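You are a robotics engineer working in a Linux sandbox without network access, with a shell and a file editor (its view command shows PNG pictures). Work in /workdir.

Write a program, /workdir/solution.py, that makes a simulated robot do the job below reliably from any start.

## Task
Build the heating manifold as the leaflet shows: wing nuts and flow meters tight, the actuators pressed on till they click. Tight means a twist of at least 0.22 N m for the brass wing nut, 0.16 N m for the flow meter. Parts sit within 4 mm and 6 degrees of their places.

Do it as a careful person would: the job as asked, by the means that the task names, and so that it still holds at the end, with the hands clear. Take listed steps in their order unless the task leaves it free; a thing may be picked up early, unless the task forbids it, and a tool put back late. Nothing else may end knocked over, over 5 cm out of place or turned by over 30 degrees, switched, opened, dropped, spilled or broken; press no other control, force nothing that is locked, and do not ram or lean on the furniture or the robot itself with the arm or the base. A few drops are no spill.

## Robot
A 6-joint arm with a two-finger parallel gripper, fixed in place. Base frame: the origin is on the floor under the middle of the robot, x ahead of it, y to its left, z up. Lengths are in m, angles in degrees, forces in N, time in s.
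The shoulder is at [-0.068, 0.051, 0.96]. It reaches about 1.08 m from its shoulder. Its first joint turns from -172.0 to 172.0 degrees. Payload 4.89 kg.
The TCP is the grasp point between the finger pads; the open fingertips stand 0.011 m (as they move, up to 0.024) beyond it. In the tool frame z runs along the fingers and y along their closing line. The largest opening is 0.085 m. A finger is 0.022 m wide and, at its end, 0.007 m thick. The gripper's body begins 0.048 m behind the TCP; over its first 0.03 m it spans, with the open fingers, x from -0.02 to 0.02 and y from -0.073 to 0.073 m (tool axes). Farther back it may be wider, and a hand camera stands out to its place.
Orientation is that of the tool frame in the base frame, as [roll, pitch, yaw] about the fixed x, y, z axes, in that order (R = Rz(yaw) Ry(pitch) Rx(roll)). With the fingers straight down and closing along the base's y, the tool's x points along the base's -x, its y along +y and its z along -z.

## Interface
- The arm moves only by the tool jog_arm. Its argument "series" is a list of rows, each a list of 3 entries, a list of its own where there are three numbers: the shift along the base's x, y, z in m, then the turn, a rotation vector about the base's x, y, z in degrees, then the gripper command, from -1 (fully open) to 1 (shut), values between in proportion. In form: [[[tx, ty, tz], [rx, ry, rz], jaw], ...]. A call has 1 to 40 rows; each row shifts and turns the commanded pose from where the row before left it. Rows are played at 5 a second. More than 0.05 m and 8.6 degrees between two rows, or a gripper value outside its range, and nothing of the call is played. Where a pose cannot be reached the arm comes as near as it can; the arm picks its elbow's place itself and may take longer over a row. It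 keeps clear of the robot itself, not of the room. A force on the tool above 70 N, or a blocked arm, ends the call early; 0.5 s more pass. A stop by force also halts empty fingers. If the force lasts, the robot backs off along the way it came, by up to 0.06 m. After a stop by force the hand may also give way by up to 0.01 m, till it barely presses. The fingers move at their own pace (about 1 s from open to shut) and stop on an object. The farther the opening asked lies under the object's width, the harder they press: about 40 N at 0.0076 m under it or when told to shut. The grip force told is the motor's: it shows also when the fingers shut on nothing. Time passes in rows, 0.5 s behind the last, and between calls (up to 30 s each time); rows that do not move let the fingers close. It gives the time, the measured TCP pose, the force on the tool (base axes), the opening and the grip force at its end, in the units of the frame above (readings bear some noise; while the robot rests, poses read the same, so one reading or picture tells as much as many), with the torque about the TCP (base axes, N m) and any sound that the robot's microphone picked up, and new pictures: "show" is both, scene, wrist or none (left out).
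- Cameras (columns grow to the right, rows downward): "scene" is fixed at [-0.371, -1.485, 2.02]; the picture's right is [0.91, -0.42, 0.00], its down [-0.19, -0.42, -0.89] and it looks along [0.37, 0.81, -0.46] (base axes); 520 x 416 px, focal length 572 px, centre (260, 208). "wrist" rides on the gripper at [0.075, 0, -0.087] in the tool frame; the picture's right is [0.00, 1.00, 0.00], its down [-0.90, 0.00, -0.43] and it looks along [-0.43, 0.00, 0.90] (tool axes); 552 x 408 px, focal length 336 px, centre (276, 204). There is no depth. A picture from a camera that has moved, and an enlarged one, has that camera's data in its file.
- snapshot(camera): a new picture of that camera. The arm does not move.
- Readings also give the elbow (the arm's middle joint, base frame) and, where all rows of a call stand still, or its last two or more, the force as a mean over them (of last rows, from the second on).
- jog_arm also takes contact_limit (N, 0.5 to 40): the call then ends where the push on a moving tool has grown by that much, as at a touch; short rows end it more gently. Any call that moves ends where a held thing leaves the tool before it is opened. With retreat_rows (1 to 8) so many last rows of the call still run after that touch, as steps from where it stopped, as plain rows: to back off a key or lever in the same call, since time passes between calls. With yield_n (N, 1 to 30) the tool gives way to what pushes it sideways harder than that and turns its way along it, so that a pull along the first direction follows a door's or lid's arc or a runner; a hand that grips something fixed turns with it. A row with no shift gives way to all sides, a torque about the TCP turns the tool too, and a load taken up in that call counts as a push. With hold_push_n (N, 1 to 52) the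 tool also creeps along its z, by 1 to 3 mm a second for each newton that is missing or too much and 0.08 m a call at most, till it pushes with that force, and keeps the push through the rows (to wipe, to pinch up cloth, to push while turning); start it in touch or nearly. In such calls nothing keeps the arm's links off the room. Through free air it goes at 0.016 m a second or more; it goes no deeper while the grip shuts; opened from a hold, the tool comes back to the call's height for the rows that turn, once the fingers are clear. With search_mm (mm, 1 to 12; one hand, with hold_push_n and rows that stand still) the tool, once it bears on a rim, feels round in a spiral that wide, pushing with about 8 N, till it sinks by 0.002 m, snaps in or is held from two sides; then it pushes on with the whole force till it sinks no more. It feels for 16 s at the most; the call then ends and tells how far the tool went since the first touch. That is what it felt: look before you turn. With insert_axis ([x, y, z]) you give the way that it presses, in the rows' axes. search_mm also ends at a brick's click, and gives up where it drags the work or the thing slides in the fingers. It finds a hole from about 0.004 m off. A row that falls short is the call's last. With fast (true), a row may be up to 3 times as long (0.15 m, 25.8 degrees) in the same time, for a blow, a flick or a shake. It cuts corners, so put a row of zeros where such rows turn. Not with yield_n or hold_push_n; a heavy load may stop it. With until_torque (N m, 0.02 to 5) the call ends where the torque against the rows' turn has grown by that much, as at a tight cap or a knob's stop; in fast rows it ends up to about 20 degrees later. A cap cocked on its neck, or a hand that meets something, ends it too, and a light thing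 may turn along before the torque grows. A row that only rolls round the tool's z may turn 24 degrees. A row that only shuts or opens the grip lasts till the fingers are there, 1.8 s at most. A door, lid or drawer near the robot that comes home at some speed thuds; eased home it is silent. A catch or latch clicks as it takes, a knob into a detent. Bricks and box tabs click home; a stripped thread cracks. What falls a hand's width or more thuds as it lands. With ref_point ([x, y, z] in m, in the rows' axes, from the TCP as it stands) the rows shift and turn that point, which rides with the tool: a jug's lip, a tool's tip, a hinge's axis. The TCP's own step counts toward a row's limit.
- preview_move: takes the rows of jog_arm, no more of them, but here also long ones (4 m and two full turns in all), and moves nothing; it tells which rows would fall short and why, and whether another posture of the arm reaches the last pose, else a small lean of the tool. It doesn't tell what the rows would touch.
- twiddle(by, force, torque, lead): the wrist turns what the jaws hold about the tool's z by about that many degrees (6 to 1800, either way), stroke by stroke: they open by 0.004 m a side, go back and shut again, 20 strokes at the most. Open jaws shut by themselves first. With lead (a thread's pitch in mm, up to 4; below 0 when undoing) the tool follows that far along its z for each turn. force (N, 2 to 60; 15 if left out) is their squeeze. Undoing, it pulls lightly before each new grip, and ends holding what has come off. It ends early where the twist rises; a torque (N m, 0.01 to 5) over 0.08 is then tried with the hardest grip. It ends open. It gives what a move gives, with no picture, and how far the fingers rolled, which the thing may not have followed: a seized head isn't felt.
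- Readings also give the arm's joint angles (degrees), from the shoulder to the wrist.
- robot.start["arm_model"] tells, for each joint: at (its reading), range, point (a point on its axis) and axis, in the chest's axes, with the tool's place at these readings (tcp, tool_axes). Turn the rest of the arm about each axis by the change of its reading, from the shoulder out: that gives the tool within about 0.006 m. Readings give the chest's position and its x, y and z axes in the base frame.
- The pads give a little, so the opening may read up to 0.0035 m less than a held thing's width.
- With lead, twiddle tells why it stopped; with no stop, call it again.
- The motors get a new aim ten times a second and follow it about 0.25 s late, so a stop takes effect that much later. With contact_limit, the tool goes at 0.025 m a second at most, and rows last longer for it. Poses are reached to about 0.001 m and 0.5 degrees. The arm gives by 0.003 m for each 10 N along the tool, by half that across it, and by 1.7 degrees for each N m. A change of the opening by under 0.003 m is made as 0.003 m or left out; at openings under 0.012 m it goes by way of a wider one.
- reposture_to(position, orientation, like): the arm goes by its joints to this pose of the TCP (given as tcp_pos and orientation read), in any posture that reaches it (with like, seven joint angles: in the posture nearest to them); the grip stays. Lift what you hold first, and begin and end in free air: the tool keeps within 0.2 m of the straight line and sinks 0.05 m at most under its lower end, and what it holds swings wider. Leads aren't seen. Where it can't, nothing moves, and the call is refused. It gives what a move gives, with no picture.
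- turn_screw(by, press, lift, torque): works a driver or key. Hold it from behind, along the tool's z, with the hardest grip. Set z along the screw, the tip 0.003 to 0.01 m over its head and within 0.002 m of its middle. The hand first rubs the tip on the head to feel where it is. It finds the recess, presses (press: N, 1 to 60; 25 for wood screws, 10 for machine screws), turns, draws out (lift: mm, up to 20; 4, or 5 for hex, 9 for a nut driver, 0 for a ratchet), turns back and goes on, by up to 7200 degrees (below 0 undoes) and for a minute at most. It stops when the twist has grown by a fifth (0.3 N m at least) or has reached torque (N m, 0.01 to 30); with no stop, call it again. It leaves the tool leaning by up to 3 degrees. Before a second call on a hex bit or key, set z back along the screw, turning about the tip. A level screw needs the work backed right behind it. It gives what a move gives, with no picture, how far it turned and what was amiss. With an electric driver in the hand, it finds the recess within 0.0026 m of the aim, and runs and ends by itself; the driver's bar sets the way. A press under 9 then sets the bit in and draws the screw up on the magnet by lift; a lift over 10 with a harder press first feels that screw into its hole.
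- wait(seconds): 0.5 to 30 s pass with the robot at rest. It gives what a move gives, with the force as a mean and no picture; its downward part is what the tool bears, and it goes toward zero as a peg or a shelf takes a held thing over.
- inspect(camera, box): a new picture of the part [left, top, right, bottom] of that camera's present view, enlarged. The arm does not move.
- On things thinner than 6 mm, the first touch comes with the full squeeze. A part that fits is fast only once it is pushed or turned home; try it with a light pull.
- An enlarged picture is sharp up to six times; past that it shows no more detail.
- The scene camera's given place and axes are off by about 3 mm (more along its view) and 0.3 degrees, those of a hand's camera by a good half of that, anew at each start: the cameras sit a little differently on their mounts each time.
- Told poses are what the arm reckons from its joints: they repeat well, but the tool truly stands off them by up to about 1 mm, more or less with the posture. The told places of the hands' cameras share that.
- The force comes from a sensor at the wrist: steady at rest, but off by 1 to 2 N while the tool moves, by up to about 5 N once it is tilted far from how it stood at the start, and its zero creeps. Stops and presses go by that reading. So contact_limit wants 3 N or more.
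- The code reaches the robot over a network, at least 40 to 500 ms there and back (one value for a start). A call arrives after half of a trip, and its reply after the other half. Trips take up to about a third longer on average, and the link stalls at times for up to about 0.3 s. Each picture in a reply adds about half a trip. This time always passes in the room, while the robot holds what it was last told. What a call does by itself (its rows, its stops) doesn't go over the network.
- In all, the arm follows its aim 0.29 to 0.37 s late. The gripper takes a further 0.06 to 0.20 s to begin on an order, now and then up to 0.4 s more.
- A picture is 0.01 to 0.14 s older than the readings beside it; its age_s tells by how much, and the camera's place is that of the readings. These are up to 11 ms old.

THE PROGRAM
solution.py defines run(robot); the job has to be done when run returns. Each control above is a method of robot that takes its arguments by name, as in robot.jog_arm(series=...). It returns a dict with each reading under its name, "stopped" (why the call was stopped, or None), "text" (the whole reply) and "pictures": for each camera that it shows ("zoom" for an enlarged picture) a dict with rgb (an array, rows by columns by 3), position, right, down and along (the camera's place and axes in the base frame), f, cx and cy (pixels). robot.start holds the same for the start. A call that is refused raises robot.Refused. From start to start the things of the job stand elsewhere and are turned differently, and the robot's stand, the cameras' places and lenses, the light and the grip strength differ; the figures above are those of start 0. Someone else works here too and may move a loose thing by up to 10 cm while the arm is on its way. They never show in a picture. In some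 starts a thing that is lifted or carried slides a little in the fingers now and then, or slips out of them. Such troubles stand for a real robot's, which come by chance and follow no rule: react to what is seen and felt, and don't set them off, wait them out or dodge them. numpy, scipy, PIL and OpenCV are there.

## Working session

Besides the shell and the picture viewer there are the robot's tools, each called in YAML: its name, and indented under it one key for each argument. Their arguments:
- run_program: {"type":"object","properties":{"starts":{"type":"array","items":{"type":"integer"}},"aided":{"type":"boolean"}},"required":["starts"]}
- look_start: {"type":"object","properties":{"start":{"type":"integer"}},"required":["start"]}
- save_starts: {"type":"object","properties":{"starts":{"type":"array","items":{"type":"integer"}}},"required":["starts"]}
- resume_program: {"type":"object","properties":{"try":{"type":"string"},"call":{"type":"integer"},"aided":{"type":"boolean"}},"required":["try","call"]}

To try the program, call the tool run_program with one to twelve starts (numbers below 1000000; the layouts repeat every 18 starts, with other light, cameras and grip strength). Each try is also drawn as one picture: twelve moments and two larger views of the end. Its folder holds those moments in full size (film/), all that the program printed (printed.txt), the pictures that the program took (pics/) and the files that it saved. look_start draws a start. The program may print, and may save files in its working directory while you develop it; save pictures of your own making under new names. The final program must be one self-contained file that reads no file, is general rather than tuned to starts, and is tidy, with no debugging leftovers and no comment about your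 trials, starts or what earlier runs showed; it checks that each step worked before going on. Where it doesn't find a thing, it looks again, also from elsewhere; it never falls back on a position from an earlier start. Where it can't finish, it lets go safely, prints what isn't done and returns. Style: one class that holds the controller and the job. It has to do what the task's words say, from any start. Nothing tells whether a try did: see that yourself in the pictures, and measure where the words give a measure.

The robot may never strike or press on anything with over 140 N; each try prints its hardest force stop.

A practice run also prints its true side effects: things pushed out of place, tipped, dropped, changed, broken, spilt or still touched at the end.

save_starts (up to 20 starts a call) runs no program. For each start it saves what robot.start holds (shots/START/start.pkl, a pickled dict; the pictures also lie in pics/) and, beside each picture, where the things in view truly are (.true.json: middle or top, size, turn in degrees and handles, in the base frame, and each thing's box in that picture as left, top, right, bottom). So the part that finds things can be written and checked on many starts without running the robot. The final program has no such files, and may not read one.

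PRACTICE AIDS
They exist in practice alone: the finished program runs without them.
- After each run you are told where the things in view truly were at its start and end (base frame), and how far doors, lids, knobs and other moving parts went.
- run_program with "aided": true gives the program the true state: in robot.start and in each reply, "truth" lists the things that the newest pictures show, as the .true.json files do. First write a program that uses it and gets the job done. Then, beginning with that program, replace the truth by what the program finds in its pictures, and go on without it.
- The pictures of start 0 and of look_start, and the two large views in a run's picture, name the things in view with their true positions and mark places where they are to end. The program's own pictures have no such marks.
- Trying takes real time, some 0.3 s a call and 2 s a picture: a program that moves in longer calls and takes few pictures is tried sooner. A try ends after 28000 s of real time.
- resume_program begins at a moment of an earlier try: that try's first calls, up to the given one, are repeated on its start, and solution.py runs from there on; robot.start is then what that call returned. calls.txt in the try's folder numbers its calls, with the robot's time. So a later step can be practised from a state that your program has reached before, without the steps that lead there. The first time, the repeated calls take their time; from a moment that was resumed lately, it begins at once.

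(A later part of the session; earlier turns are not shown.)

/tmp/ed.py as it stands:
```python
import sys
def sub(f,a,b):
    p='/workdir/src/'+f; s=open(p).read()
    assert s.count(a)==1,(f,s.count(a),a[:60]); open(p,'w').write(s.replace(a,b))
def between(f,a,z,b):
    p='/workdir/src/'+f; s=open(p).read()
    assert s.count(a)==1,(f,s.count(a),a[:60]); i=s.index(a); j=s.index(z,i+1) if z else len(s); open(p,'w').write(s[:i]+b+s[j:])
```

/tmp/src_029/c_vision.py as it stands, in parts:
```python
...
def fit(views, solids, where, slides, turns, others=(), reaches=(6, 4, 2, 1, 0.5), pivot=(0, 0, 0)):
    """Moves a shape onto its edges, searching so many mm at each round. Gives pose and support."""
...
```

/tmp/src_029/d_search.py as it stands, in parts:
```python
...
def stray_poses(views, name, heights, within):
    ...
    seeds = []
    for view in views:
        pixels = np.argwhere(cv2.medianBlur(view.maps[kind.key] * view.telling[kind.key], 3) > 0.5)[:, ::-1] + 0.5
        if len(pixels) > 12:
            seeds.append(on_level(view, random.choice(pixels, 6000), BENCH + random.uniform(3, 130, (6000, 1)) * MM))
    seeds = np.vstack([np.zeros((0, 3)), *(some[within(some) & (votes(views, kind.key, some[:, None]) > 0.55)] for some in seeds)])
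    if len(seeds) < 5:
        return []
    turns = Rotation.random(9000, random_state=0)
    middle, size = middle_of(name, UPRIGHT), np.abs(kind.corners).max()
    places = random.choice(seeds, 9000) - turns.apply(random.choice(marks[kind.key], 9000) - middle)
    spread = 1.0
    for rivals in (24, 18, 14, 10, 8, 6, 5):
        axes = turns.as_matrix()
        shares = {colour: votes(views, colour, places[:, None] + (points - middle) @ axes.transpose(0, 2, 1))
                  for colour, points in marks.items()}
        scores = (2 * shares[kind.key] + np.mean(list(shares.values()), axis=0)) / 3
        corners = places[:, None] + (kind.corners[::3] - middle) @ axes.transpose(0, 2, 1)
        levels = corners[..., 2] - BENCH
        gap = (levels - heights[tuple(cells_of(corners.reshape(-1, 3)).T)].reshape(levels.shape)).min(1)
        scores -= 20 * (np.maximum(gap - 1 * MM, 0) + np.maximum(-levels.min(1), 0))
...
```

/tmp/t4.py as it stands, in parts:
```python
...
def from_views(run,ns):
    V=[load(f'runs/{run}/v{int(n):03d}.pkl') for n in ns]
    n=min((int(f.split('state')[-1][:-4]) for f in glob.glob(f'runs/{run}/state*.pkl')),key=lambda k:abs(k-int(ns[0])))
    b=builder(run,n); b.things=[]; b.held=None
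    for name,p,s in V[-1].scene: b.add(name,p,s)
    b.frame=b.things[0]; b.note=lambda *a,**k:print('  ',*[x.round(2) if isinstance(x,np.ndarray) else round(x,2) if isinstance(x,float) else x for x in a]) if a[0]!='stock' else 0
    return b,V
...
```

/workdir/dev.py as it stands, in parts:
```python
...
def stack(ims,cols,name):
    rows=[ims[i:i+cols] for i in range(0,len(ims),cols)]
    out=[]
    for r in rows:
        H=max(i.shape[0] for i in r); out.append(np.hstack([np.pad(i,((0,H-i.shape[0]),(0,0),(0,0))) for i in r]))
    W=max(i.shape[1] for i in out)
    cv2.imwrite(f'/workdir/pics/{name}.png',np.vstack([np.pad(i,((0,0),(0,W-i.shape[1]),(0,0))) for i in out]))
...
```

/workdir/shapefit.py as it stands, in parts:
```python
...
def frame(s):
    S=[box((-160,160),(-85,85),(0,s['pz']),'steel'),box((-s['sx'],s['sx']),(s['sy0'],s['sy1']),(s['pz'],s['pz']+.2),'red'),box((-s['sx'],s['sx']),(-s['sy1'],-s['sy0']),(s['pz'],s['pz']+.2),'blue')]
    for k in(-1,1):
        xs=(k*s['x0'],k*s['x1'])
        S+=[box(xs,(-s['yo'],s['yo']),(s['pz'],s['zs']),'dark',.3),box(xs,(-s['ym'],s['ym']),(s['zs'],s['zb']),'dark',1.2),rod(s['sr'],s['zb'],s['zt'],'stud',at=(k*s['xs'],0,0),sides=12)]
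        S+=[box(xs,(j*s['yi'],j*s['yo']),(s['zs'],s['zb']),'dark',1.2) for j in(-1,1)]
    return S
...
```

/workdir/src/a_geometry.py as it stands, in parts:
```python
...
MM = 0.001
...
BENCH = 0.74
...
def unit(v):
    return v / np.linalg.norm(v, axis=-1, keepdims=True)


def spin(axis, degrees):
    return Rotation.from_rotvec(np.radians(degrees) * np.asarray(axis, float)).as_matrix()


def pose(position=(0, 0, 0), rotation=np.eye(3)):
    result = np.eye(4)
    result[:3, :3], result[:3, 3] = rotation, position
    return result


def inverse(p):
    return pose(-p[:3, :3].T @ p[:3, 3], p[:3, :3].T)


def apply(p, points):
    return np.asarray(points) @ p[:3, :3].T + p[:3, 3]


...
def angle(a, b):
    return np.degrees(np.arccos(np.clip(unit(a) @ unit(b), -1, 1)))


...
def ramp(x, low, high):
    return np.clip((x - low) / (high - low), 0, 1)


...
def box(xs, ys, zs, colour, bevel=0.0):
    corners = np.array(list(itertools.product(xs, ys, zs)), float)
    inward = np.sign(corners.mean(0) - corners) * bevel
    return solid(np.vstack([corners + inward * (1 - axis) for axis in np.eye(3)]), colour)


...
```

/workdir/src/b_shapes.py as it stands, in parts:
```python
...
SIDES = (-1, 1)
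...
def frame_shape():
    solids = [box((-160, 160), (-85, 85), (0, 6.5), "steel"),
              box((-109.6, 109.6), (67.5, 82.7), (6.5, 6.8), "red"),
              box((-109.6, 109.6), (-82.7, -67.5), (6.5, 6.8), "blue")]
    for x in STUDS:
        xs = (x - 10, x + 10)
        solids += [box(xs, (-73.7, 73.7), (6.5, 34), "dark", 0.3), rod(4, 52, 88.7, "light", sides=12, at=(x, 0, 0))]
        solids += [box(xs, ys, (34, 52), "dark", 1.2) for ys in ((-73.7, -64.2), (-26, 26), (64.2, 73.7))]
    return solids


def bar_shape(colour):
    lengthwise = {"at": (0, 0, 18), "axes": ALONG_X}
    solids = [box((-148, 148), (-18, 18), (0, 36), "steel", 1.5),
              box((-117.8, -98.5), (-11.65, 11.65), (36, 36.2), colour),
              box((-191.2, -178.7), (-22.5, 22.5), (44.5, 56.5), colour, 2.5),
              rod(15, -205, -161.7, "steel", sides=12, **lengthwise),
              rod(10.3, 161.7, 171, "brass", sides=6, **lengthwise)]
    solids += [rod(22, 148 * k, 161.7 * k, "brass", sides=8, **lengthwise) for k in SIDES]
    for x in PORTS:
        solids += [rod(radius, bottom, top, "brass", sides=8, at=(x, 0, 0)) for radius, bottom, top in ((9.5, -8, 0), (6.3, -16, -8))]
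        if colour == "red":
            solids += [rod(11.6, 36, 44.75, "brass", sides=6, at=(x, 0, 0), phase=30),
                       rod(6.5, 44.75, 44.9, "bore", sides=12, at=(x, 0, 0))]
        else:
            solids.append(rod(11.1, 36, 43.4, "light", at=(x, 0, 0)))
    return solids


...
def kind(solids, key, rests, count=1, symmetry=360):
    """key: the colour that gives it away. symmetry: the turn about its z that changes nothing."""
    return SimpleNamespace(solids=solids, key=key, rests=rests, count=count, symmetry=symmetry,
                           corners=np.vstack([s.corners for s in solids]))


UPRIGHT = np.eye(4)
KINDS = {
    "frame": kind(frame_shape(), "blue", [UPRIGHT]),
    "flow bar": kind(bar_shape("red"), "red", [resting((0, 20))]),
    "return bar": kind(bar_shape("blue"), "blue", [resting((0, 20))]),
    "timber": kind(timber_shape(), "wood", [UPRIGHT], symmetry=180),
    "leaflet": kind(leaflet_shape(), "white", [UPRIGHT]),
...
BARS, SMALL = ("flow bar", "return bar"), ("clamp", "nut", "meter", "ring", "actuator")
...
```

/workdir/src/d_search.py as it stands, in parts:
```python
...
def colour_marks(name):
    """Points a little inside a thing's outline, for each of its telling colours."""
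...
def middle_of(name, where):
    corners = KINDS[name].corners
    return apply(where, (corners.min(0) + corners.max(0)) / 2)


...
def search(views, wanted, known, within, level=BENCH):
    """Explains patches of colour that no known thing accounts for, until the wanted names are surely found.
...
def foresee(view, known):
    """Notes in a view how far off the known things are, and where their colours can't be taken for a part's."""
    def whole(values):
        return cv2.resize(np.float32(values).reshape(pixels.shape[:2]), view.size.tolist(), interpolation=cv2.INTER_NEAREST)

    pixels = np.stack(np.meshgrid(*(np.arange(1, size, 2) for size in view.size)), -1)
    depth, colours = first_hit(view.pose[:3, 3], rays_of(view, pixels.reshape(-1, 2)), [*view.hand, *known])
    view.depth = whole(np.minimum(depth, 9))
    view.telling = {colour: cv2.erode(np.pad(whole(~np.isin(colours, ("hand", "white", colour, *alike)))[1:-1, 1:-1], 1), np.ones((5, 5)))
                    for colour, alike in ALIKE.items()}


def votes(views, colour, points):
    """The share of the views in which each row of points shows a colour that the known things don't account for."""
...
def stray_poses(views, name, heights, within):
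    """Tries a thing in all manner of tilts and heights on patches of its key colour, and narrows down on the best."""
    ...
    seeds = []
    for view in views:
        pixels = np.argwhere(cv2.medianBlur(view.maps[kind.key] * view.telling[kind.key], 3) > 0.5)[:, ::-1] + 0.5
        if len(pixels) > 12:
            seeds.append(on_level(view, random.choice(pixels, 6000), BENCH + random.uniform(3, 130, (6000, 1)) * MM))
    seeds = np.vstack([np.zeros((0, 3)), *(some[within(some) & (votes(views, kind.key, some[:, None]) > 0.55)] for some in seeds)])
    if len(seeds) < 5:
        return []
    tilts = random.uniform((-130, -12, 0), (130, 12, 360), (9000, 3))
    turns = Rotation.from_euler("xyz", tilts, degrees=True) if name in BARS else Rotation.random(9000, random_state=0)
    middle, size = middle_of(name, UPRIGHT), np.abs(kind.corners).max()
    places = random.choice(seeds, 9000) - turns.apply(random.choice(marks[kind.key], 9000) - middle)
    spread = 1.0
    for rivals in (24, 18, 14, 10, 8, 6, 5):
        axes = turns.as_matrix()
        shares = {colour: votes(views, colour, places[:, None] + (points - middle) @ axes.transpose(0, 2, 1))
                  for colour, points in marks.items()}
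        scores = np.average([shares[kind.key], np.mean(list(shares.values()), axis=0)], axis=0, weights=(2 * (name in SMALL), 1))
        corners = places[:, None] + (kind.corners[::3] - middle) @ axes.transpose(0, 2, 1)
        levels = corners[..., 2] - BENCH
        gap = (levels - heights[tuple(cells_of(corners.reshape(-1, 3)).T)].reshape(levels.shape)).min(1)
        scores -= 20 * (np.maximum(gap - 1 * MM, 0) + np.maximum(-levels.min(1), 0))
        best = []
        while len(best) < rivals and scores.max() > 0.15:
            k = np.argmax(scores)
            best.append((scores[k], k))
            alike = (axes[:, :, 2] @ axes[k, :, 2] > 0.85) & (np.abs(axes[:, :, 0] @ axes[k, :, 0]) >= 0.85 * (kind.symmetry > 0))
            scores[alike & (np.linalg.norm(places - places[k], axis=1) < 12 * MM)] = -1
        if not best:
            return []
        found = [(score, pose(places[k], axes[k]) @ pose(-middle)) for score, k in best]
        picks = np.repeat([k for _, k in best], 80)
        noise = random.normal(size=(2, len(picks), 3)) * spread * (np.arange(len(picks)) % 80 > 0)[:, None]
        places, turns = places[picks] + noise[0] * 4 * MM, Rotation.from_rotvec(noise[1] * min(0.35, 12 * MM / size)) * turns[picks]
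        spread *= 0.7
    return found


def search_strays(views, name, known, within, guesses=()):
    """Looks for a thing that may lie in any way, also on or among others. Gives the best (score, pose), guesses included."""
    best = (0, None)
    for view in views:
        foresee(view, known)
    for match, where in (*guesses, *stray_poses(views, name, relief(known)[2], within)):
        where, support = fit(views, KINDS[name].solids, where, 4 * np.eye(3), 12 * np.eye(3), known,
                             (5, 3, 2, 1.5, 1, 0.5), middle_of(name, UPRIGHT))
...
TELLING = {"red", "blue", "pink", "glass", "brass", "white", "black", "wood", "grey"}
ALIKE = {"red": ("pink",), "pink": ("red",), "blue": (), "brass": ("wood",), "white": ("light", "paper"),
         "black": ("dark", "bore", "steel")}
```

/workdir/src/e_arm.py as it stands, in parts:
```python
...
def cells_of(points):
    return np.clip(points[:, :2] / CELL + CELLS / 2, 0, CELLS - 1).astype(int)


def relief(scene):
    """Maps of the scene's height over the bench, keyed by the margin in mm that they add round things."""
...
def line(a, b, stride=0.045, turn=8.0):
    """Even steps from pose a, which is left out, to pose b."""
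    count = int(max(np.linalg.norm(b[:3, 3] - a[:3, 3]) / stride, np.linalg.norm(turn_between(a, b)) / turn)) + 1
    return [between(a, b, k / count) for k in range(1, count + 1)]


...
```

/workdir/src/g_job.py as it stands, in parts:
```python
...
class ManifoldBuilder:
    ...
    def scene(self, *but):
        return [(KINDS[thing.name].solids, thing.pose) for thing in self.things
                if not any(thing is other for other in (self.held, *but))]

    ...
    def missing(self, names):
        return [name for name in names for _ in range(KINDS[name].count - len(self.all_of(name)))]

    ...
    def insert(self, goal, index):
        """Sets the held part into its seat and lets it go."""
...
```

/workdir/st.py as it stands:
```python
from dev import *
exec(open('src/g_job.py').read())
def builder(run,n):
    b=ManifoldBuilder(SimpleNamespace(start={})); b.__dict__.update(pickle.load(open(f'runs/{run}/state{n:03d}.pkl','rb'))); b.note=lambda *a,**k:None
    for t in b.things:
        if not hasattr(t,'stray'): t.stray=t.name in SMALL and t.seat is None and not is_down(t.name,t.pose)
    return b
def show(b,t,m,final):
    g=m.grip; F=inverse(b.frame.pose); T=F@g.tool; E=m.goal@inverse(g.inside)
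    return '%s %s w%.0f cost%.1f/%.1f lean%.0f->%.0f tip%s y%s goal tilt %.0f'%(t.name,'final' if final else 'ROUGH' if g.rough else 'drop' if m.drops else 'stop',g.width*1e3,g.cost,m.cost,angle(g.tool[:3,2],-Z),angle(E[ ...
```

```bash
cd /workdir && export OMP_NUM_THREADS=1 OPENBLAS_NUM_THREADS=1 && ls runs/029_start17/v*.pkl | tr '\n' ' ' | sed 's/runs.029_start17.//g'; cat vv.py; python3 vv.py a 3 0.9 029_start17 69 71 73 83 85 87
```

```text
v002.pkl v004.pkl v006.pkl v008.pkl v010.pkl v012.pkl v014.pkl v016.pkl v018.pkl v020.pkl v022.pkl v024.pkl v026.pkl v028.pkl v030.pkl v032.pkl v034.pkl v038.pkl v044.pkl v046.pkl v048.pkl v052.pkl v059.pkl v061.pkl v063.pkl v069.pkl v071.pkl v073.pkl v075.pkl v077.pkl v079.pkl v081.pkl v083.pkl v085.pkl v087.pkl v089.pkl v091.pkl v093.pkl v095.pkl v097.pkl v099.pkl v101.pkl v103.pkl v105.pkl v107.pkl v1077.pkl v1082.pkl v1087.pkl v109.pkl v1092.pkl v1097.pkl v111.pkl v113.pkl v115.pkl v117.pkl v119.pkl v121.pkl v123.pkl v125.pkl v127.pkl v129.pkl v131.pkl v133.pkl v135.pkl v137.pkl v142.pkl v219.pkl v294.pkl v374.pkl v380.pkl v382.pkl v384.pkl v386.pkl v388.pkl v392.pkl v461.pkl v529.pkl v602.pkl v608.pkl v610.pkl v612.pkl v614.pkl v616.pkl v621.pkl v690.pkl v757.pkl v828.pkl v834.pkl v841.pkl v843.pkl v845.pkl v847.pkl v849.pkl v853.pkl v922.pkl v996.pkl # vv.py OUT cols scale RUN n.. : raw views (turned upright)
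import sys,pickle,cv2,numpy as np
out,cols,sc,run=sys.argv[1],int(sys.argv[2]),float(sys.argv[3]),sys.argv[4]; ims=[]
for n in sys.argv[5:]:
    r=run
    if '/' in n: r,n=n.split('/')
    d=pickle.load(open(f'/workdir/runs/{r}/v{int(n):03d}.pkl','rb')); im=np.ascontiguousarray(d['rgb'][::-1,::-1,::-1]); im=cv2.resize(im,None,fx=sc,fy=sc,interpolation=cv2.INTER_AREA)
    cv2.putText(im,f'{r[4:]} {n}',(3,14),0,.45,(0,255,0)); ims.append(im)
while len(ims)%cols: ims.append(ims[0]*0)
cv2.imwrite('/workdir/pics/'+out+'.png',np.vstack([np.hstack(ims[i:i+cols]) for i in range(0,len(ims),cols)]))
```

View /workdir/pics/a.png

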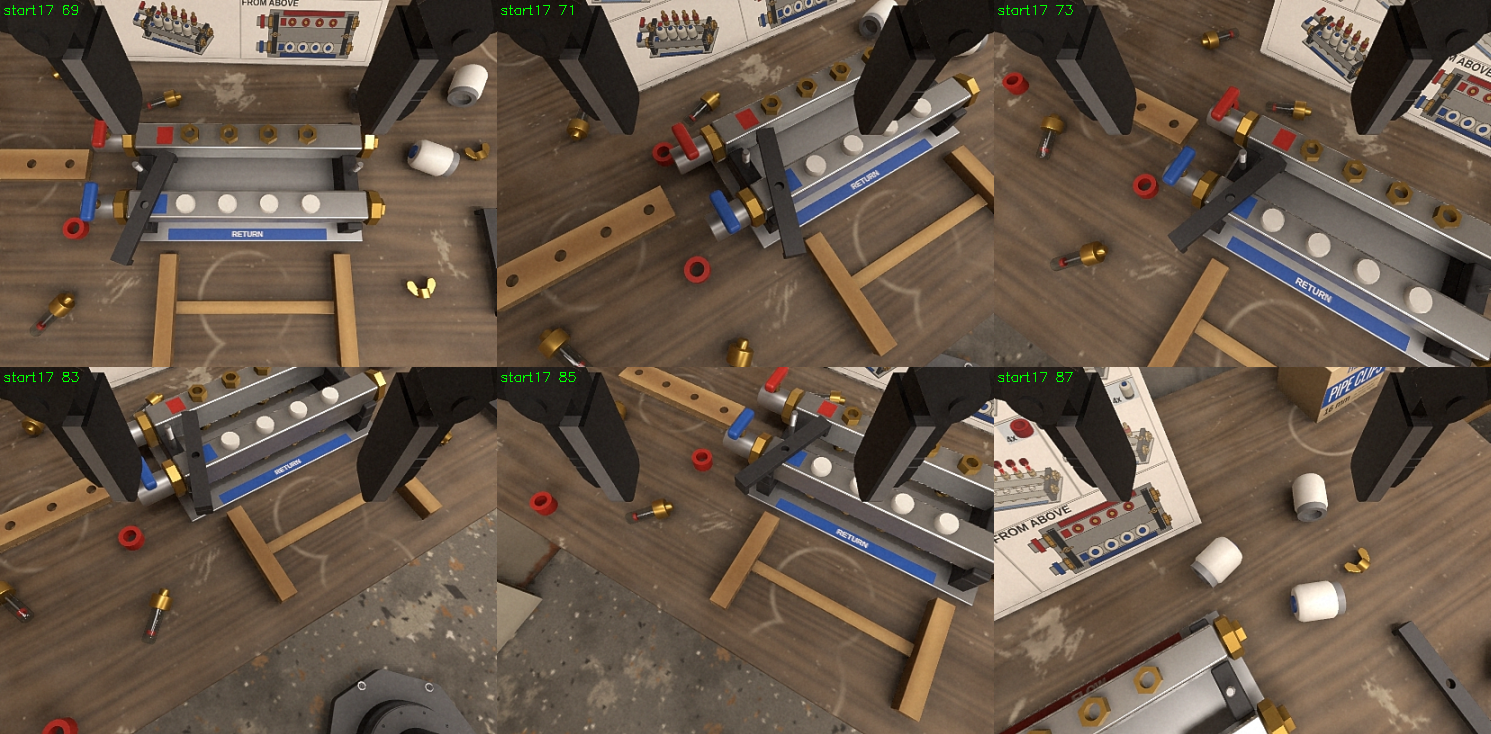

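```bash
cd /workdir && export OMP_NUM_THREADS=1 OPENBLAS_NUM_THREADS=1 && cat > /tmp/e2.py <<'E'
import sys; sys.path.insert(0,'/tmp')
from ed import *
sub('b_shapes.py','''    solids = [box((-148, 148), (-18, 18), (0, 36), "steel", 1.5),
''','''    solids = [box((-148, 148), (-18, 18), (0, 36), "steel", 1.5), box((-146, 146), (-16.5, 16.5), (35, 36.1), "bright"),
''')
E
python3 /tmp/e2.py; timeout 300 python3 /tmp/t4.py stray 029_start17 clamp 69 71 73 83 85
```

```text
029_start17 clamp missing ['clamp'] {((0.595, 0.259, 0.75), 0, -45.0), ((0.315, 0.63, 0.809), 0, -64.0)}
0 False
1s
```

View /workdir/pics/stray.png

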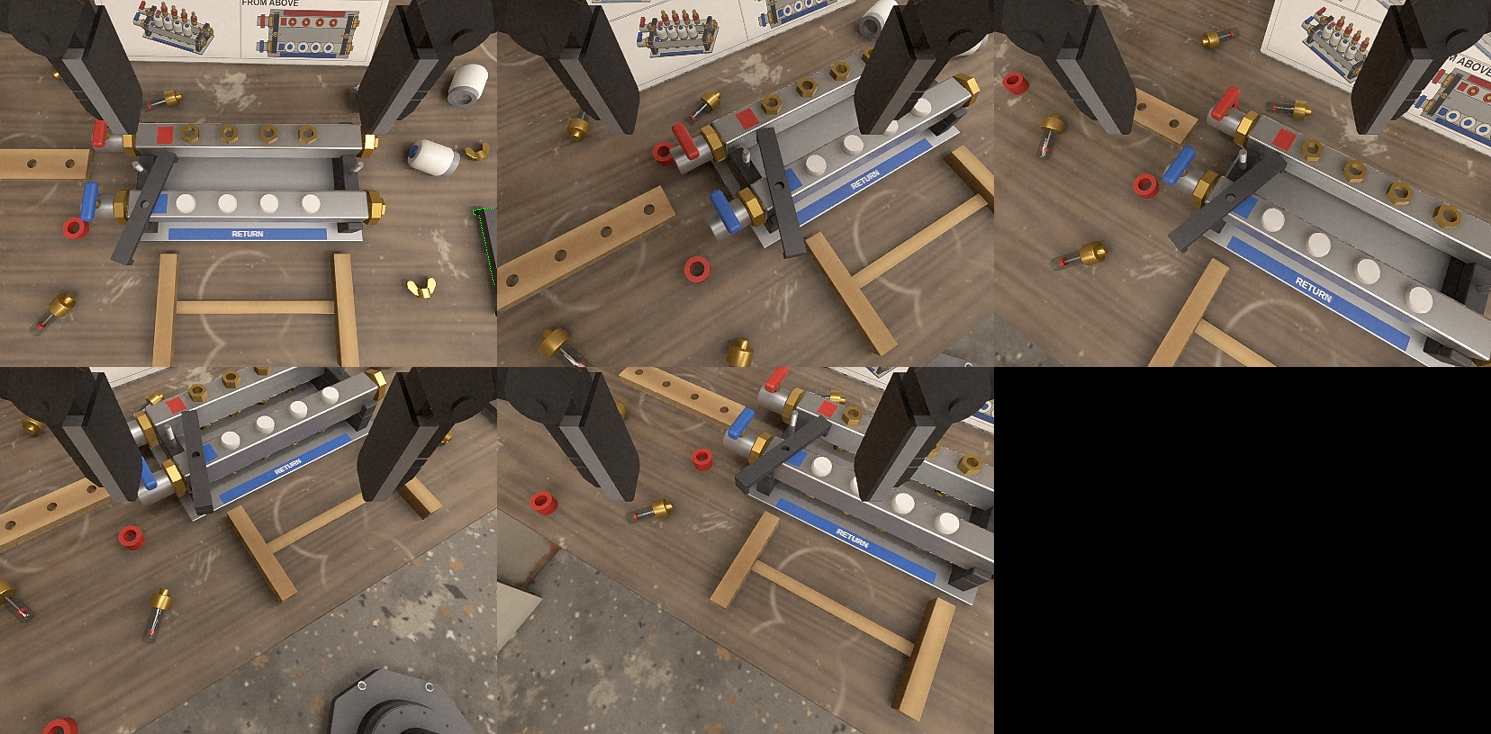

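```bash
cd /workdir && export OMP_NUM_THREADS=1 OPENBLAS_NUM_THREADS=1 && cat > /tmp/t6.py <<'E'
import sys; sys.path.insert(0,'/tmp'); sys.path.insert(0,'/workdir')
from t4 import *
b,V=from_views('029_start17',[69,71,73,83,85])
known=b.scene()
for v in V: foresee(v,known)
for m,w in stray_poses(V,'clamp',relief(known)[2],b.on_bench): print(round(m,2),middle_of('clamp',w),round(angle(w[:3,2],Z)))
T=pose((0.315,0.63,0.799),spin(Z,-64))
for yaw in (0,90):
  T=pose((0.315,0.63,0.799),spin(Z,-64+yaw))
  print(votes(V,'black',apply(T,colour_marks('clamp')['black'])[None]))
  w,s=fit(V,KINDS['clamp'].solids,T,4*np.eye(3),12*np.eye(3),known,(5,3,2,1.5,1,.5),middle_of('clamp',UPRIGHT)); print(s,middle_of('clamp',w),angle(w[:3,2],Z))
stack([np.dstack([v.maps['black']*255,v.maps['black']*v.telling['black']*255,v.telling['black']*100]).astype(np.uint8)[::-1,::-1] for v in V[:3]],3,'a')
E
timeout 300 python3 /tmp/t6.py
```

```text
0.81 [0.3621 0.6147 0.8214] 126
0.81 [0.318  0.6799 0.803 ] 78
0.8 [0.2908 0.6659 0.7895] 135
0.8 [0.3516 0.6244 0.814 ] 111
0.79 [0.3658 0.6274 0.8091] 30
[0.7875]
0.3657212293773108 [0.3144 0.6301 0.8093] 2.91248071493162
[0.3995]
0.1286386468525678 [0.3132 0.6292 0.8089] 7.665630544498744
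```

View /workdir/pics/a.png

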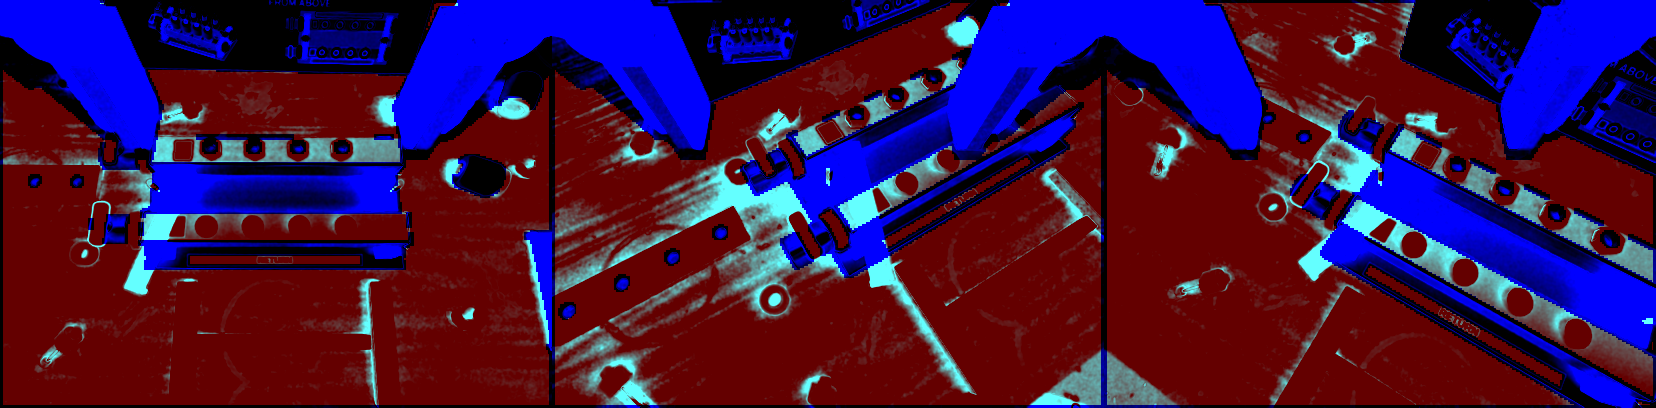

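```bash
cd /workdir && export OMP_NUM_THREADS=1 OPENBLAS_NUM_THREADS=1 && cat > /tmp/t7.py <<'E'
import sys; sys.path.insert(0,'/tmp'); sys.path.insert(0,'/workdir')
from t4 import *
b,V=from_views('029_start17',[69,71,73,83,85,87])
known=b.scene()
ims=[]
for v in V:
    foresee(v,known)
    L=v.maps['light']
    bh=cv2.morphologyEx(L,cv2.MORPH_BLACKHAT,cv2.getStructuringElement(cv2.MORPH_ELLIPSE,(45,45)))
    m=v.maps['black']*ramp(bh,.15,.45)
    v.maps['black']=m
    ims.append(np.dstack([m*255,m*v.telling['black']*255,v.telling['black']*100]).astype(np.uint8)[::-1,::-1])
stack([cv2.resize(i,None,fx=.8,fy=.8) for i in ims],3,'a')
V=V[:5]
for m,w in stray_poses(V,'clamp',relief(known)[2],b.on_bench): print(round(m,2),middle_of('clamp',w),round(angle(w[:3,2],Z)))
T=pose((0.315,0.63,0.799),spin(Z,-64))
print(votes(V,'black',apply(T,colour_marks('clamp')['black'])[None]))
w,s=fit(V,KINDS['clamp'].solids,T,4*np.eye(3),12*np.eye(3),known,(5,3,2,1.5,1,.5),middle_of('clamp',UPRIGHT)); print(s,middle_of('clamp',w),angle(w[:3,2],Z))
E
timeout 300 python3 /tmp/t7.py
```

```text
0.81 [0.36   0.6258 0.7928] 124
0.81 [0.3286 0.6815 0.7912] 112
0.8 [0.3456 0.6366 0.7985] 54
0.8 [0.3212 0.671  0.7934] 103
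0.79 [0.359  0.6402 0.81  ] 83
[0.6391]
0.642159942182303 [0.3145 0.6301 0.8087] 2.773427260280522
```

View /workdir/pics/a.png

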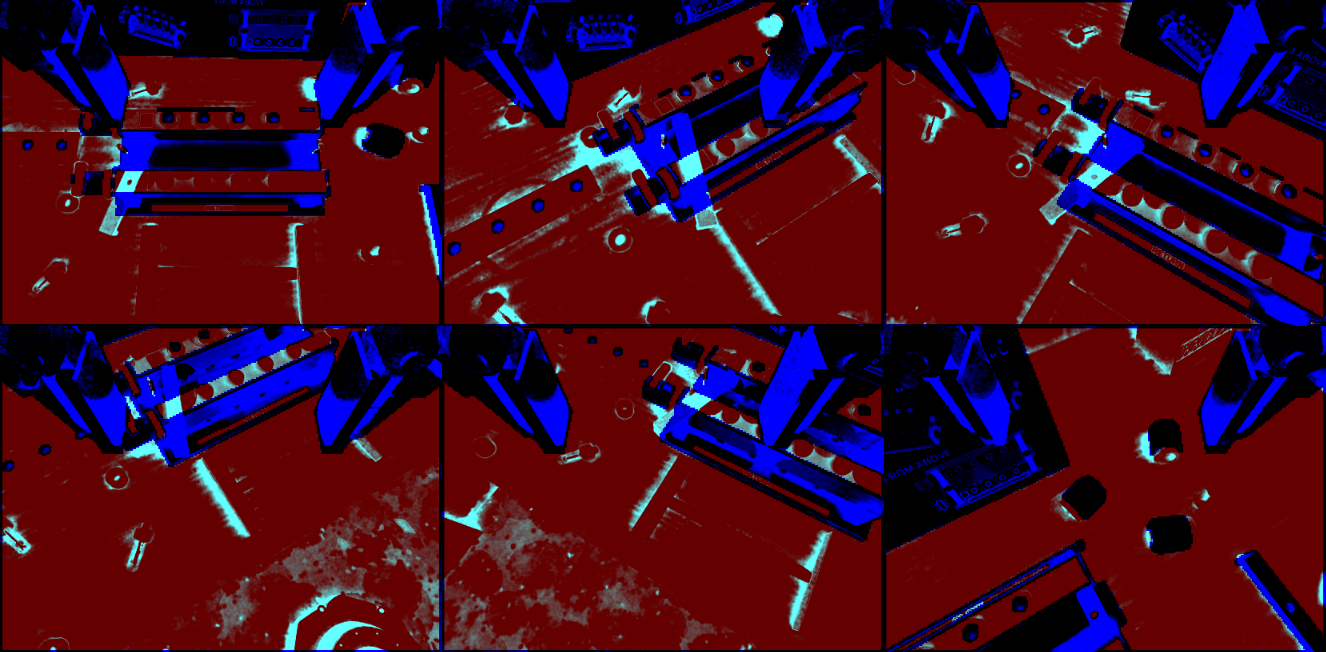

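```bash
cd /workdir && export OMP_NUM_THREADS=1 OPENBLAS_NUM_THREADS=1 && cat > /tmp/e3.py <<'E'
import sys; sys.path.insert(0,'/tmp')
from ed import *
sub('b_shapes.py',''' box((-146, 146), (-16.5, 16.5), (35, 36.1), "bright"),
''','''
''')
sub('d_search.py','''    """Notes in a view how far off the known things are, and where their colours can't be taken for a part's."""
''','''    """Notes in a view how far off the known things are, and where their colours can't be taken for a part's.

    Steel and shadows look black too, so black is left only where it is darker than what is round it.
    """
''')
sub('d_search.py','''    view.depth = whole(np.minimum(depth, 9))
''','''    gloom = cv2.morphologyEx(view.maps["light"], cv2.MORPH_BLACKHAT, cv2.getStructuringElement(cv2.MORPH_ELLIPSE, (49, 49)))
    view.maps["black"] = np.minimum(view.maps["black"], ramp(gloom, 0.15, 0.45))
    view.depth = whole(np.minimum(depth, 9))
''')
sub('d_search.py','''"black": ("dark", "bore", "steel")}''','''"black": ("dark", "bore")}''')
sub('d_search.py','''        corners = places[:, None] + (kind.corners[::3] - middle) @ axes.transpose(0, 2, 1)
''','''        for k in SIDES if name == "clamp" else ():
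            beside = places + k * 22 * MM * unit(np.cross(axes[:, :, 1], Z))
            scores -= 0.4 * votes(views, "black", beside[:, None] + axes[:, None, :, 1] * np.linspace(-60, 60, 12)[:, None] * MM)
        corners = places[:, None] + (kind.corners[::3] - middle) @ axes.transpose(0, 2, 1)
''')
sub('d_search.py','''    tilts = random.uniform((-130, -12, 0), (130, 12, 360), (9000, 3))
    turns = Rotation.from_euler("xyz", tilts, degrees=True) if name in BARS else Rotation.random(9000, random_state=0)
''','''    turns = Rotation.random(9000, random_state=0)
    if name in LONG:
        axes, most = LONG[name]
        turns = Rotation.from_euler(axes, random.uniform(-1, 1, (9000, 3)) * most, degrees=True)
''')
sub('d_search.py','''ALIKE = {''','''# Long things lie fairly flat: the axes and the most degrees of their roll, pitch and yaw.
LONG = {"flow bar": ("xyz", (130, 12, 180)), "return bar": ("xyz", (130, 12, 180)), "clamp": ("yxz", (180, 35, 180))}
ALIKE = {''')
E
python3 /tmp/e3.py; timeout 300 python3 /tmp/t6.py;  timeout 300 python3 /tmp/t4.py stray 029_start17 clamp 69 71 73 83 85; timeout 300 python3 /tmp/t4.py stray 029_start17 clamp 69 83 85 87
```

```text
0.72 [0.352  0.6478 0.7991] 91
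0.71 [0.3209 0.6345 0.806 ] 89
0.71 [0.346  0.6485 0.8033] 12
0.7 [0.3206 0.6351 0.8052] 42
0.7 [0.3201 0.6314 0.8162] 158
[0.8479]
0.5884351738583502 [0.3144 0.6299 0.8091] 0.8274053705820584
[0.3843]
0.14791228228788492 [0.3144 0.6305 0.8086] 5.743849215813934
029_start17 clamp missing ['clamp'] {((0.595, 0.259, 0.75), 0, -45.0), ((0.315, 0.63, 0.809), 0, -64.0)}
0.58 (array([0.3136, 0.6324, 0.8108]), 33)
1s
029_start17 clamp missing ['clamp'] {((0.595, 0.259, 0.75), 0, -45.0), ((0.315, 0.63, 0.809), 0, -64.0)}
0.3 (array([0.4299, 0.6344, 0.7595]), 169)
1s
```

```bash
cd /workdir && export OMP_NUM_THREADS=1 OPENBLAS_NUM_THREADS=1 && cat > /tmp/e4.py <<'E'
import sys; sys.path.insert(0,'/tmp')
from ed import *
sub('d_search.py','''    for rivals in (24, 18, 14, 10, 8, 6, 5):''','''    for rivals in (32, 24, 18, 14, 12, 10, 8):''')
sub('d_search.py','''            alike = (axes[:, :, 2] @ axes[k, :, 2] > 0.85) & (np.abs(axes[:, :, 0] @ axes[k, :, 0]) >= 0.85 * (kind.symmetry > 0))
''','''            cosines = np.einsum("nij,ij->jn", axes, axes[k])
            alike = (np.abs(cosines[1]) > 0.95 if name == "clamp" else
                     (cosines[2] > 0.85) & (np.abs(cosines[0]) >= 0.85 * (kind.symmetry > 0)))
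''')
sub('d_search.py','''        spread *= 0.7
    return found
''','''        spread *= 0.7
    return [(score, way) for score, where in found for way in (rolled(where) if name == "clamp" else [where])]


def rolled(where):
    """The four ways in which a clamp may lie square along the same line."""
    along, middle = where[:3, 1], middle_of("clamp", UPRIGHT)
    across = unit(np.cross(along, Z))
    level = pose(apply(where, middle), np.c_[across, along, np.cross(across, along)])
    return [level @ pose(rotation=spin(Y, roll)) @ pose(-middle) for roll in (0, 90, 180, 270)]
''')
E
python3 /tmp/e4.py; for v in "69 71 73 83 85" "69 83 85 87" "69 71" "71 73" "83 85 87 89" "69 75 77 79 81"; do timeout 300 python3 /tmp/t4.py stray 029_start17 clamp $v | tail -2 | tr '\n' ' '; echo; done
```

```text
0.64 (array([0.3144, 0.6301, 0.8089]), 2) 2s 
0.63 (array([0.3741, 0.5534, 0.76  ]), 171) 2s 
0.66 (array([0.3146, 0.6303, 0.8091]), 3) 1s 
0.65 (array([0.3145, 0.6299, 0.8091]), 1) 1s 
0.6 (array([0.3673, 0.5456, 0.7769]), 168) 2s 
0.65 (array([0.3621, 0.5784, 0.7621]), 176) 2s 
```

```bash
cd /workdir && export OMP_NUM_THREADS=1 OPENBLAS_NUM_THREADS=1 && cat > /tmp/e5.py <<'E'
import sys; sys.path.insert(0,'/tmp')
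from ed import *
sub('d_search.py','''np.minimum(view.maps["black"], ramp(gloom, 0.15, 0.45))''','''np.minimum(view.maps["grey"], ramp(gloom, 0.15, 0.45))''')
E
python3 /tmp/e5.py; for v in "69 71 73 83 85" "69 83 85 87" "69 71" "71 73" "83 85 87 89" "69 75 77 79 81" "91 93 95 97" "99 101 103 105 107 109 111 113 115 117"; do timeout 300 python3 /tmp/t4.py stray 029_start17 clamp $v | tail -2 | tr '\n' ' '; echo; done; timeout 300 python3 /tmp/t4.py stray 029_start17 clamp 69 83 85 87 >/dev/null; python3 drops.py 029_start1 029_start11 029_start12 029_start13 029_start15 029_start17 029_start2 029_start8 028_start14 028_start9 027_start14 2>/dev/null | grep -i clamp | cut -c1-200
```

```text
0.5 (array([0.3422, 0.6429, 0.8182]), 175) 2s 
0.34 (array([0.3397, 0.6452, 0.7978]), 89) 2s 
0.61 (array([0.3161, 0.63  , 0.8096]), 4) 1s 
0.65 (array([0.3145, 0.63  , 0.8093]), 1) 1s 
0.61 (array([0.3546, 0.5641, 0.7699]), 162) 2s 
0.56 (array([0.3307, 0.5979, 0.7613]), 92) 2s 
0.6 (array([0.4203, 0.5618, 0.7751]), 169) 2s 
0.63 (array([0.3144, 0.6302, 0.8094]), 4) 5s 
    start1 76 TROUBLE the clamp is not where it was
    start1 113 TROUBLE the clamp is not where it was
start1 139 clamp 5/15 [244 -68 65 ] -> (245, -52, 9), 90: !dropped; S12;( R0;)* f0; !missed clamp; GAVEUP clamp missed cl;
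    start11 80 TROUBLE the fingers missed the clamp
start11 98 clamp 21/30 [191 -35 92 ] -> (249, -77, 9), 90: !dropped;( R0;)* !missed clamp;( R0;)* !no clamp got to its s;( S0; R0; R0;)*( R0;)* !no clamp got to its s;( R0;)* f0; !missed clamp; GAVEUP
start17 66 clamp 26/29 [-135 0 112 ] -> (-122, -46, 68), 0: !dropped; f0;( !clamp did not go into; f15;)* !clamp did not go into; !clamp did not come do; f15; !clamp did not go into;( !clamp did not c
start2 97 clamp 4/30 [ 239 -121 92 ] -> (256, -160, 9), 180: !dropped;( S0;)*( f15;)* in clamp;
start2 154 clamp 13/19 [307 -65 45 ] -> : !dropped;( S0;)* R0;( f0;)* in clamp;
```

```bash
cd /workdir && export OMP_NUM_THREADS=1 OPENBLAS_NUM_THREADS=1 && cat > /tmp/t8.py <<'E'
import sys,re; sys.path.insert(0,'/tmp'); sys.path.insert(0,'/workdir')
from t4 import *
for run in sys.argv[1:]:
    ns=sorted(int(f.split('/v')[-1][:-4]) for f in glob.glob(f'runs/{run}/v*.pkl'))
    marks=sorted({int(m.group(1)) for l in open(f'runs/{run}/notes.txt') for m in [re.search(r'(\d+) t\d+ stray\?',l)] if m})
    done=0
    for n in marks:
        vs=[k for k in ns if k<=n][-4:]
        b,V=from_views(run,vs)
        if max(v.pose[2,3] for v in V)>BENCH+.33: continue
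        s,w=search_strays(V,'clamp',b.scene(),b.on_bench)
        print(run,vs,'missing',b.missing(['clamp']),round(s,2),w is not None and ((apply(inverse(b.frame.pose),middle_of('clamp',w))*1e3).round(),round(angle(w[:3,2],Z))),flush=True)
        done+=1
        if done>3: break
E
timeout 500 python3 /tmp/t8.py 029_start1 029_start11 029_start12 029_start13 029_start15 029_start17 029_start2 029_start8
```

```text
029_start1 [318, 320, 322, 324] missing [] 0.43 (array([ 28., -20.,  31.]), 169)
029_start12 [187, 189, 191, 193] missing [] 0.51 (array([ 17., -19.,  34.]), 166)
029_start12 [242, 244, 246, 248] missing [] 0.31 (array([-139.,  -69.,  124.]), 94)
029_start12 [258, 260, 262, 264] missing [] 0.6 (array([-27., -19.,  30.]), 172)
029_start12 [293, 295, 297, 299] missing [] 0.27 (array([-144.,  -27.,   55.]), 86)
029_start13 [60, 62, 64, 66] missing [] 0.53 (array([54., 48., 22.]), 103)
029_start13 [76, 78, 80, 82] missing [] 0.48 (array([-23.,  20.,  39.]), 174)
029_start13 [159, 161, 163, 165] missing [] 0.4 (array([ 20., 110.,  20.]), 159)
029_start13 [175, 177, 179, 181] missing [] 0.43 (array([ 7., 19., 31.]), 166)
029_start15 [623, 625, 627, 629] missing [] 0 False
029_start15 [648, 650, 652, 654] missing [] 0.37 (array([-121.,  -26.,   20.]), 167)
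029_start15 [664, 666, 668, 670] missing [] 0.31 (array([-71., -20.,  64.]), 132)
029_start15 [718, 720, 722, 724] missing [] 0 False
029_start2 [473, 475, 477, 479] missing [] 0.49 (array([-20., -22.,  25.]), 169)
029_start8 [2765, 2767, 2769, 2771] missing [] 0.5 (array([100., -27.,  48.]), 78)
029_start8 [2781, 2783, 2785, 2787] missing [] 0.54 (array([-33., -20.,  32.]), 4)
029_start8 [2844, 2846, 2848, 2850] missing [] 0.33 (array([178., 269.,  66.]), 89)
029_start8 [2875, 2877, 2879, 2881] missing [] 0.37 (array([165., 265.,  73.]), 91)
```

```bash
cd /workdir && export OMP_NUM_THREADS=1 OPENBLAS_NUM_THREADS=1 && cat > /tmp/e6.py <<'E'
import sys; sys.path.insert(0,'/tmp')
from ed import *
sub('d_search.py','''        gap = (levels - heights[tuple(cells_of(corners.reshape(-1, 3)).T)].reshape(levels.shape)).min(1)
''','''        gaps = levels - heights[tuple(cells_of(corners.reshape(-1, 3)).T)].reshape(levels.shape)
        gap = np.where(gaps < -15 * MM, levels - 7 * MM, gaps).min(1)
''')
E
python3 /tmp/e6.py; (timeout 500 python3 /tmp/t8.py 029_start12 029_start13 029_start2 029_start8 &  for v in "69 71 73 83 85" "69 83 85 87" "69 71" "71 73" "83 85 87 89" "69 75 77 79 81" "91 93 95 97"; do timeout 300 python3 /tmp/t4.py stray 029_start17 clamp $v | tail -2 | tr '\n' ' '; echo; done; wait); cat tstray.py | head -30
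```

```text
029_start12 [187, 189, 191, 193] missing [] 0.5 (array([-17., -19.,  21.]), 29)
0.61 (array([0.3146, 0.6303, 0.809 ]), 3) 3s 
029_start12 [242, 244, 246, 248] missing [] 0.29 (array([-147.,  -95.,   67.]), 105)
0.54 (array([0.3156, 0.6302, 0.8107]), 5) 2s 
0.61 (array([0.3147, 0.6306, 0.8092]), 5) 1s 
029_start12 [258, 260, 262, 264] missing [] 0.51 (array([-33., -19.,  39.]), 161)
0.64 (array([0.3145, 0.6301, 0.8092]), 2) 1s 
029_start12 [293, 295, 297, 299] missing [] 0.31 (array([-137.,  -84.,   89.]), 164)
0.56 (array([0.3635, 0.5539, 0.772 ]), 156) 2s 
029_start13 [60, 62, 64, 66] missing [] 0.53 (array([-57.,  53.,  16.]), 93)
0.61 (array([0.3813, 0.5623, 0.7596]), 176) 2s 
029_start13 [76, 78, 80, 82] missing [] 0.48 (array([-20.,  20.,  40.]), 175)
029_start13 [159, 161, 163, 165] missing [] 0.4 (array([ 62., 102.,  38.]), 26)
0.62 (array([0.4139, 0.5697, 0.7644]), 176) 2s 
029_start13 [175, 177, 179, 181] missing [] 0.49 (array([ 8., 18., 22.]), 173)
029_start2 [473, 475, 477, 479] missing [] 0.46 (array([-21., -22.,  23.]), 168)
029_start8 [2765, 2767, 2769, 2771] missing [] 0 False
029_start8 [2781, 2783, 2785, 2787] missing [] 0.56 (array([-33., -20.,  38.]), 166)
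029_start8 [2844, 2846, 2848, 2850] missing [] 0.36 (array([ 47., 222.,  34.]), 160)
029_start8 [2875, 2877, 2879, 2881] missing [] 0.3 (array([176., 311.,  52.]), 8)
from tih2 import *
import time
NAMES={'manifold frame':'frame','flow bar':'flow bar','return bar':'return bar','bar clamp':'clamp','lock ring':'ring','brass wing nut':'nut','flow meter':'meter','valve actuator':'actuator'}
run,name=sys.argv[1:3]; V=[load(f'runs/{run}/v{int(n):03d}.pkl') for n in sys.argv[3:]]
F=V[0].scene[0][1]
known=[(KINDS[n].solids,p) for n,p,s in V[-1].scene]
t=time.time(); s,w=search_strays(V,name,known,lambda p:np.linalg.norm(flat(p-F[:3,3]),axis=-1)<.5)
print(round(s,2),'%.1fs'%(time.time()-t), w is not None and (middle_of(name,w),round(angle(w[:3,2],Z))))
print({(tuple(q['centre']),q.get('tilt')) for v in V for q in v.truth if NAMES.get(q['name'])==name})
if w is not None: stack([draw(v,[(KINDS[name].solids,w)],1,known) for v in V],3,'stray')
```

```bash
cd /workdir && export OMP_NUM_THREADS=1 OPENBLAS_NUM_THREADS=1 && python3 /tmp/e2.py && cat > /tmp/e7.py <<'E'
import sys; sys.path.insert(0,'/tmp')
from ed import *
sub('d_search.py','''"black": ("dark", "bore")}''','''"black": ("dark", "bore", "steel")}''')
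E
python3 /tmp/e7.py; cat > /tmp/c.sh <<'E'
(timeout 500 python3 /tmp/t8.py 029_start12 029_start13 029_start2 029_start8 | cut -c1-100 >/tmp/o1 &  for v in "69 71 73 83 85" "69 83 85 87" "69 71" "71 73" "83 85 87 89" "69 75 77 79 81" "91 93 95 97"; do timeout 300 python3 /tmp/t4.py stray 029_start17 clamp $v | tail -2 | tr '\n' ' '; echo; done; wait; cat /tmp/o1)
E
bash /tmp/c.sh; sed -i 's/box((-160, 160), (-85, 85), (0, 6.5), "steel")/box((-160, 160), (-85, 85), (0, 6.5), "bright")/' src/b_shapes.py; bash /tmp/c.sh
```

```text
0.51 (array([0.355 , 0.6489, 0.8177]), 175) 2s 
0.26 (array([0.3638, 0.6249, 0.7994]), 20) 2s 
0.23 (array([0.3616, 0.6252, 0.8082]), 97) 1s 
0.26 (array([0.3495, 0.6356, 0.8042]), 80) 1s 
0.52 (array([0.3418, 0.5801, 0.8327]), 116) 2s 
0.4 (array([0.4068, 0.547 , 0.8177]), 34) 2s 
0.47 (array([0.3647, 0.654 , 0.8183]), 176) 2s 
029_start12 [187, 189, 191, 193] missing [] 0.31 (array([ -3., -53.,  83.]), 78)
029_start12 [242, 244, 246, 248] missing [] 0.31 (array([-148.,  -78.,   45.]), 76)
029_start12 [258, 260, 262, 264] missing [] 0 False
029_start12 [293, 295, 297, 299] missing [] 0.25 (array([-151.,  -98.,   69.]), 156)
029_start13 [60, 62, 64, 66] missing [] 0.27 (array([56., 27., 21.]), 76)
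029_start13 [76, 78, 80, 82] missing [] 0.43 (array([-130.,   85.,   49.]), 169)
029_start13 [159, 161, 163, 165] missing [] 0.37 (array([ -6., 145.,  11.]), 89)
029_start13 [175, 177, 179, 181] missing [] 0.44 (array([-130.,   84.,   50.]), 168)
029_start2 [473, 475, 477, 479] missing [] 0.26 (array([189., -70.,  59.]), 92)
029_start8 [2765, 2767, 2769, 2771] missing [] 0.3 (array([-108.,  258.,   36.]), 93)
029_start8 [2781, 2783, 2785, 2787] missing [] 0.3 (array([-46., 305.,  34.]), 95)
029_start8 [2844, 2846, 2848, 2850] missing [] 0.32 (array([ 58., 325.,  67.]), 95)
029_start8 [2875, 2877, 2879, 2881] missing [] 0.32 (array([149., 293.,  41.]), 97)
0.61 (array([0.3146, 0.6301, 0.8091]), 1) 2s 
0.62 (array([0.3965, 0.5318, 0.7596]), 167) 2s 
0.63 (array([0.3147, 0.6304, 0.8088]), 3) 1s 
0.64 (array([0.3145, 0.6302, 0.8092]), 2) 1s 
0.65 (array([0.3746, 0.5507, 0.7623]), 178) 2s 
0.58 (array([0.3587, 0.5756, 0.7561]), 88) 2s 
0.58 (array([0.4347, 0.5465, 0.7872]), 156) 2s 
029_start12 [187, 189, 191, 193] missing [] 0.56 (array([-27., -18.,  20.]), 177)
029_start12 [242, 244, 246, 248] missing [] 0.3 (array([-179., -120.,   94.]), 18)
029_start12 [258, 260, 262, 264] missing [] 0.59 (array([-34., -19.,  35.]), 169)
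029_start12 [293, 295, 297, 299] missing [] 0.23 (array([-93., -71.,  61.]), 168)
029_start13 [60, 62, 64, 66] missing [] 0.24 (array([-54.,  68.,  58.]), 106)
029_start13 [76, 78, 80, 82] missing [] 0.45 (array([-52.,  87.,  47.]), 84)
029_start13 [159, 161, 163, 165] missing [] 0.39 (array([ 72., 100.,  40.]), 30)
029_start13 [175, 177, 179, 181] missing [] 0.37 (array([-69.,  96.,  23.]), 180)
029_start2 [473, 475, 477, 479] missing [] 0.57 (array([ 83., -21.,  11.]), 12)
029_start8 [2765, 2767, 2769, 2771] missing [] 0.56 (array([ 65., -23.,  14.]), 11)
029_start8 [2781, 2783, 2785, 2787] missing [] 0.56 (array([-48., -20.,  33.]), 164)
029_start8 [2844, 2846, 2848, 2850] missing [] 0.33 (array([ 44., 270.,  44.]), 166)
029_start8 [2875, 2877, 2879, 2881] missing [] 0.52 (array([102., 230.,  21.]), 92)
```

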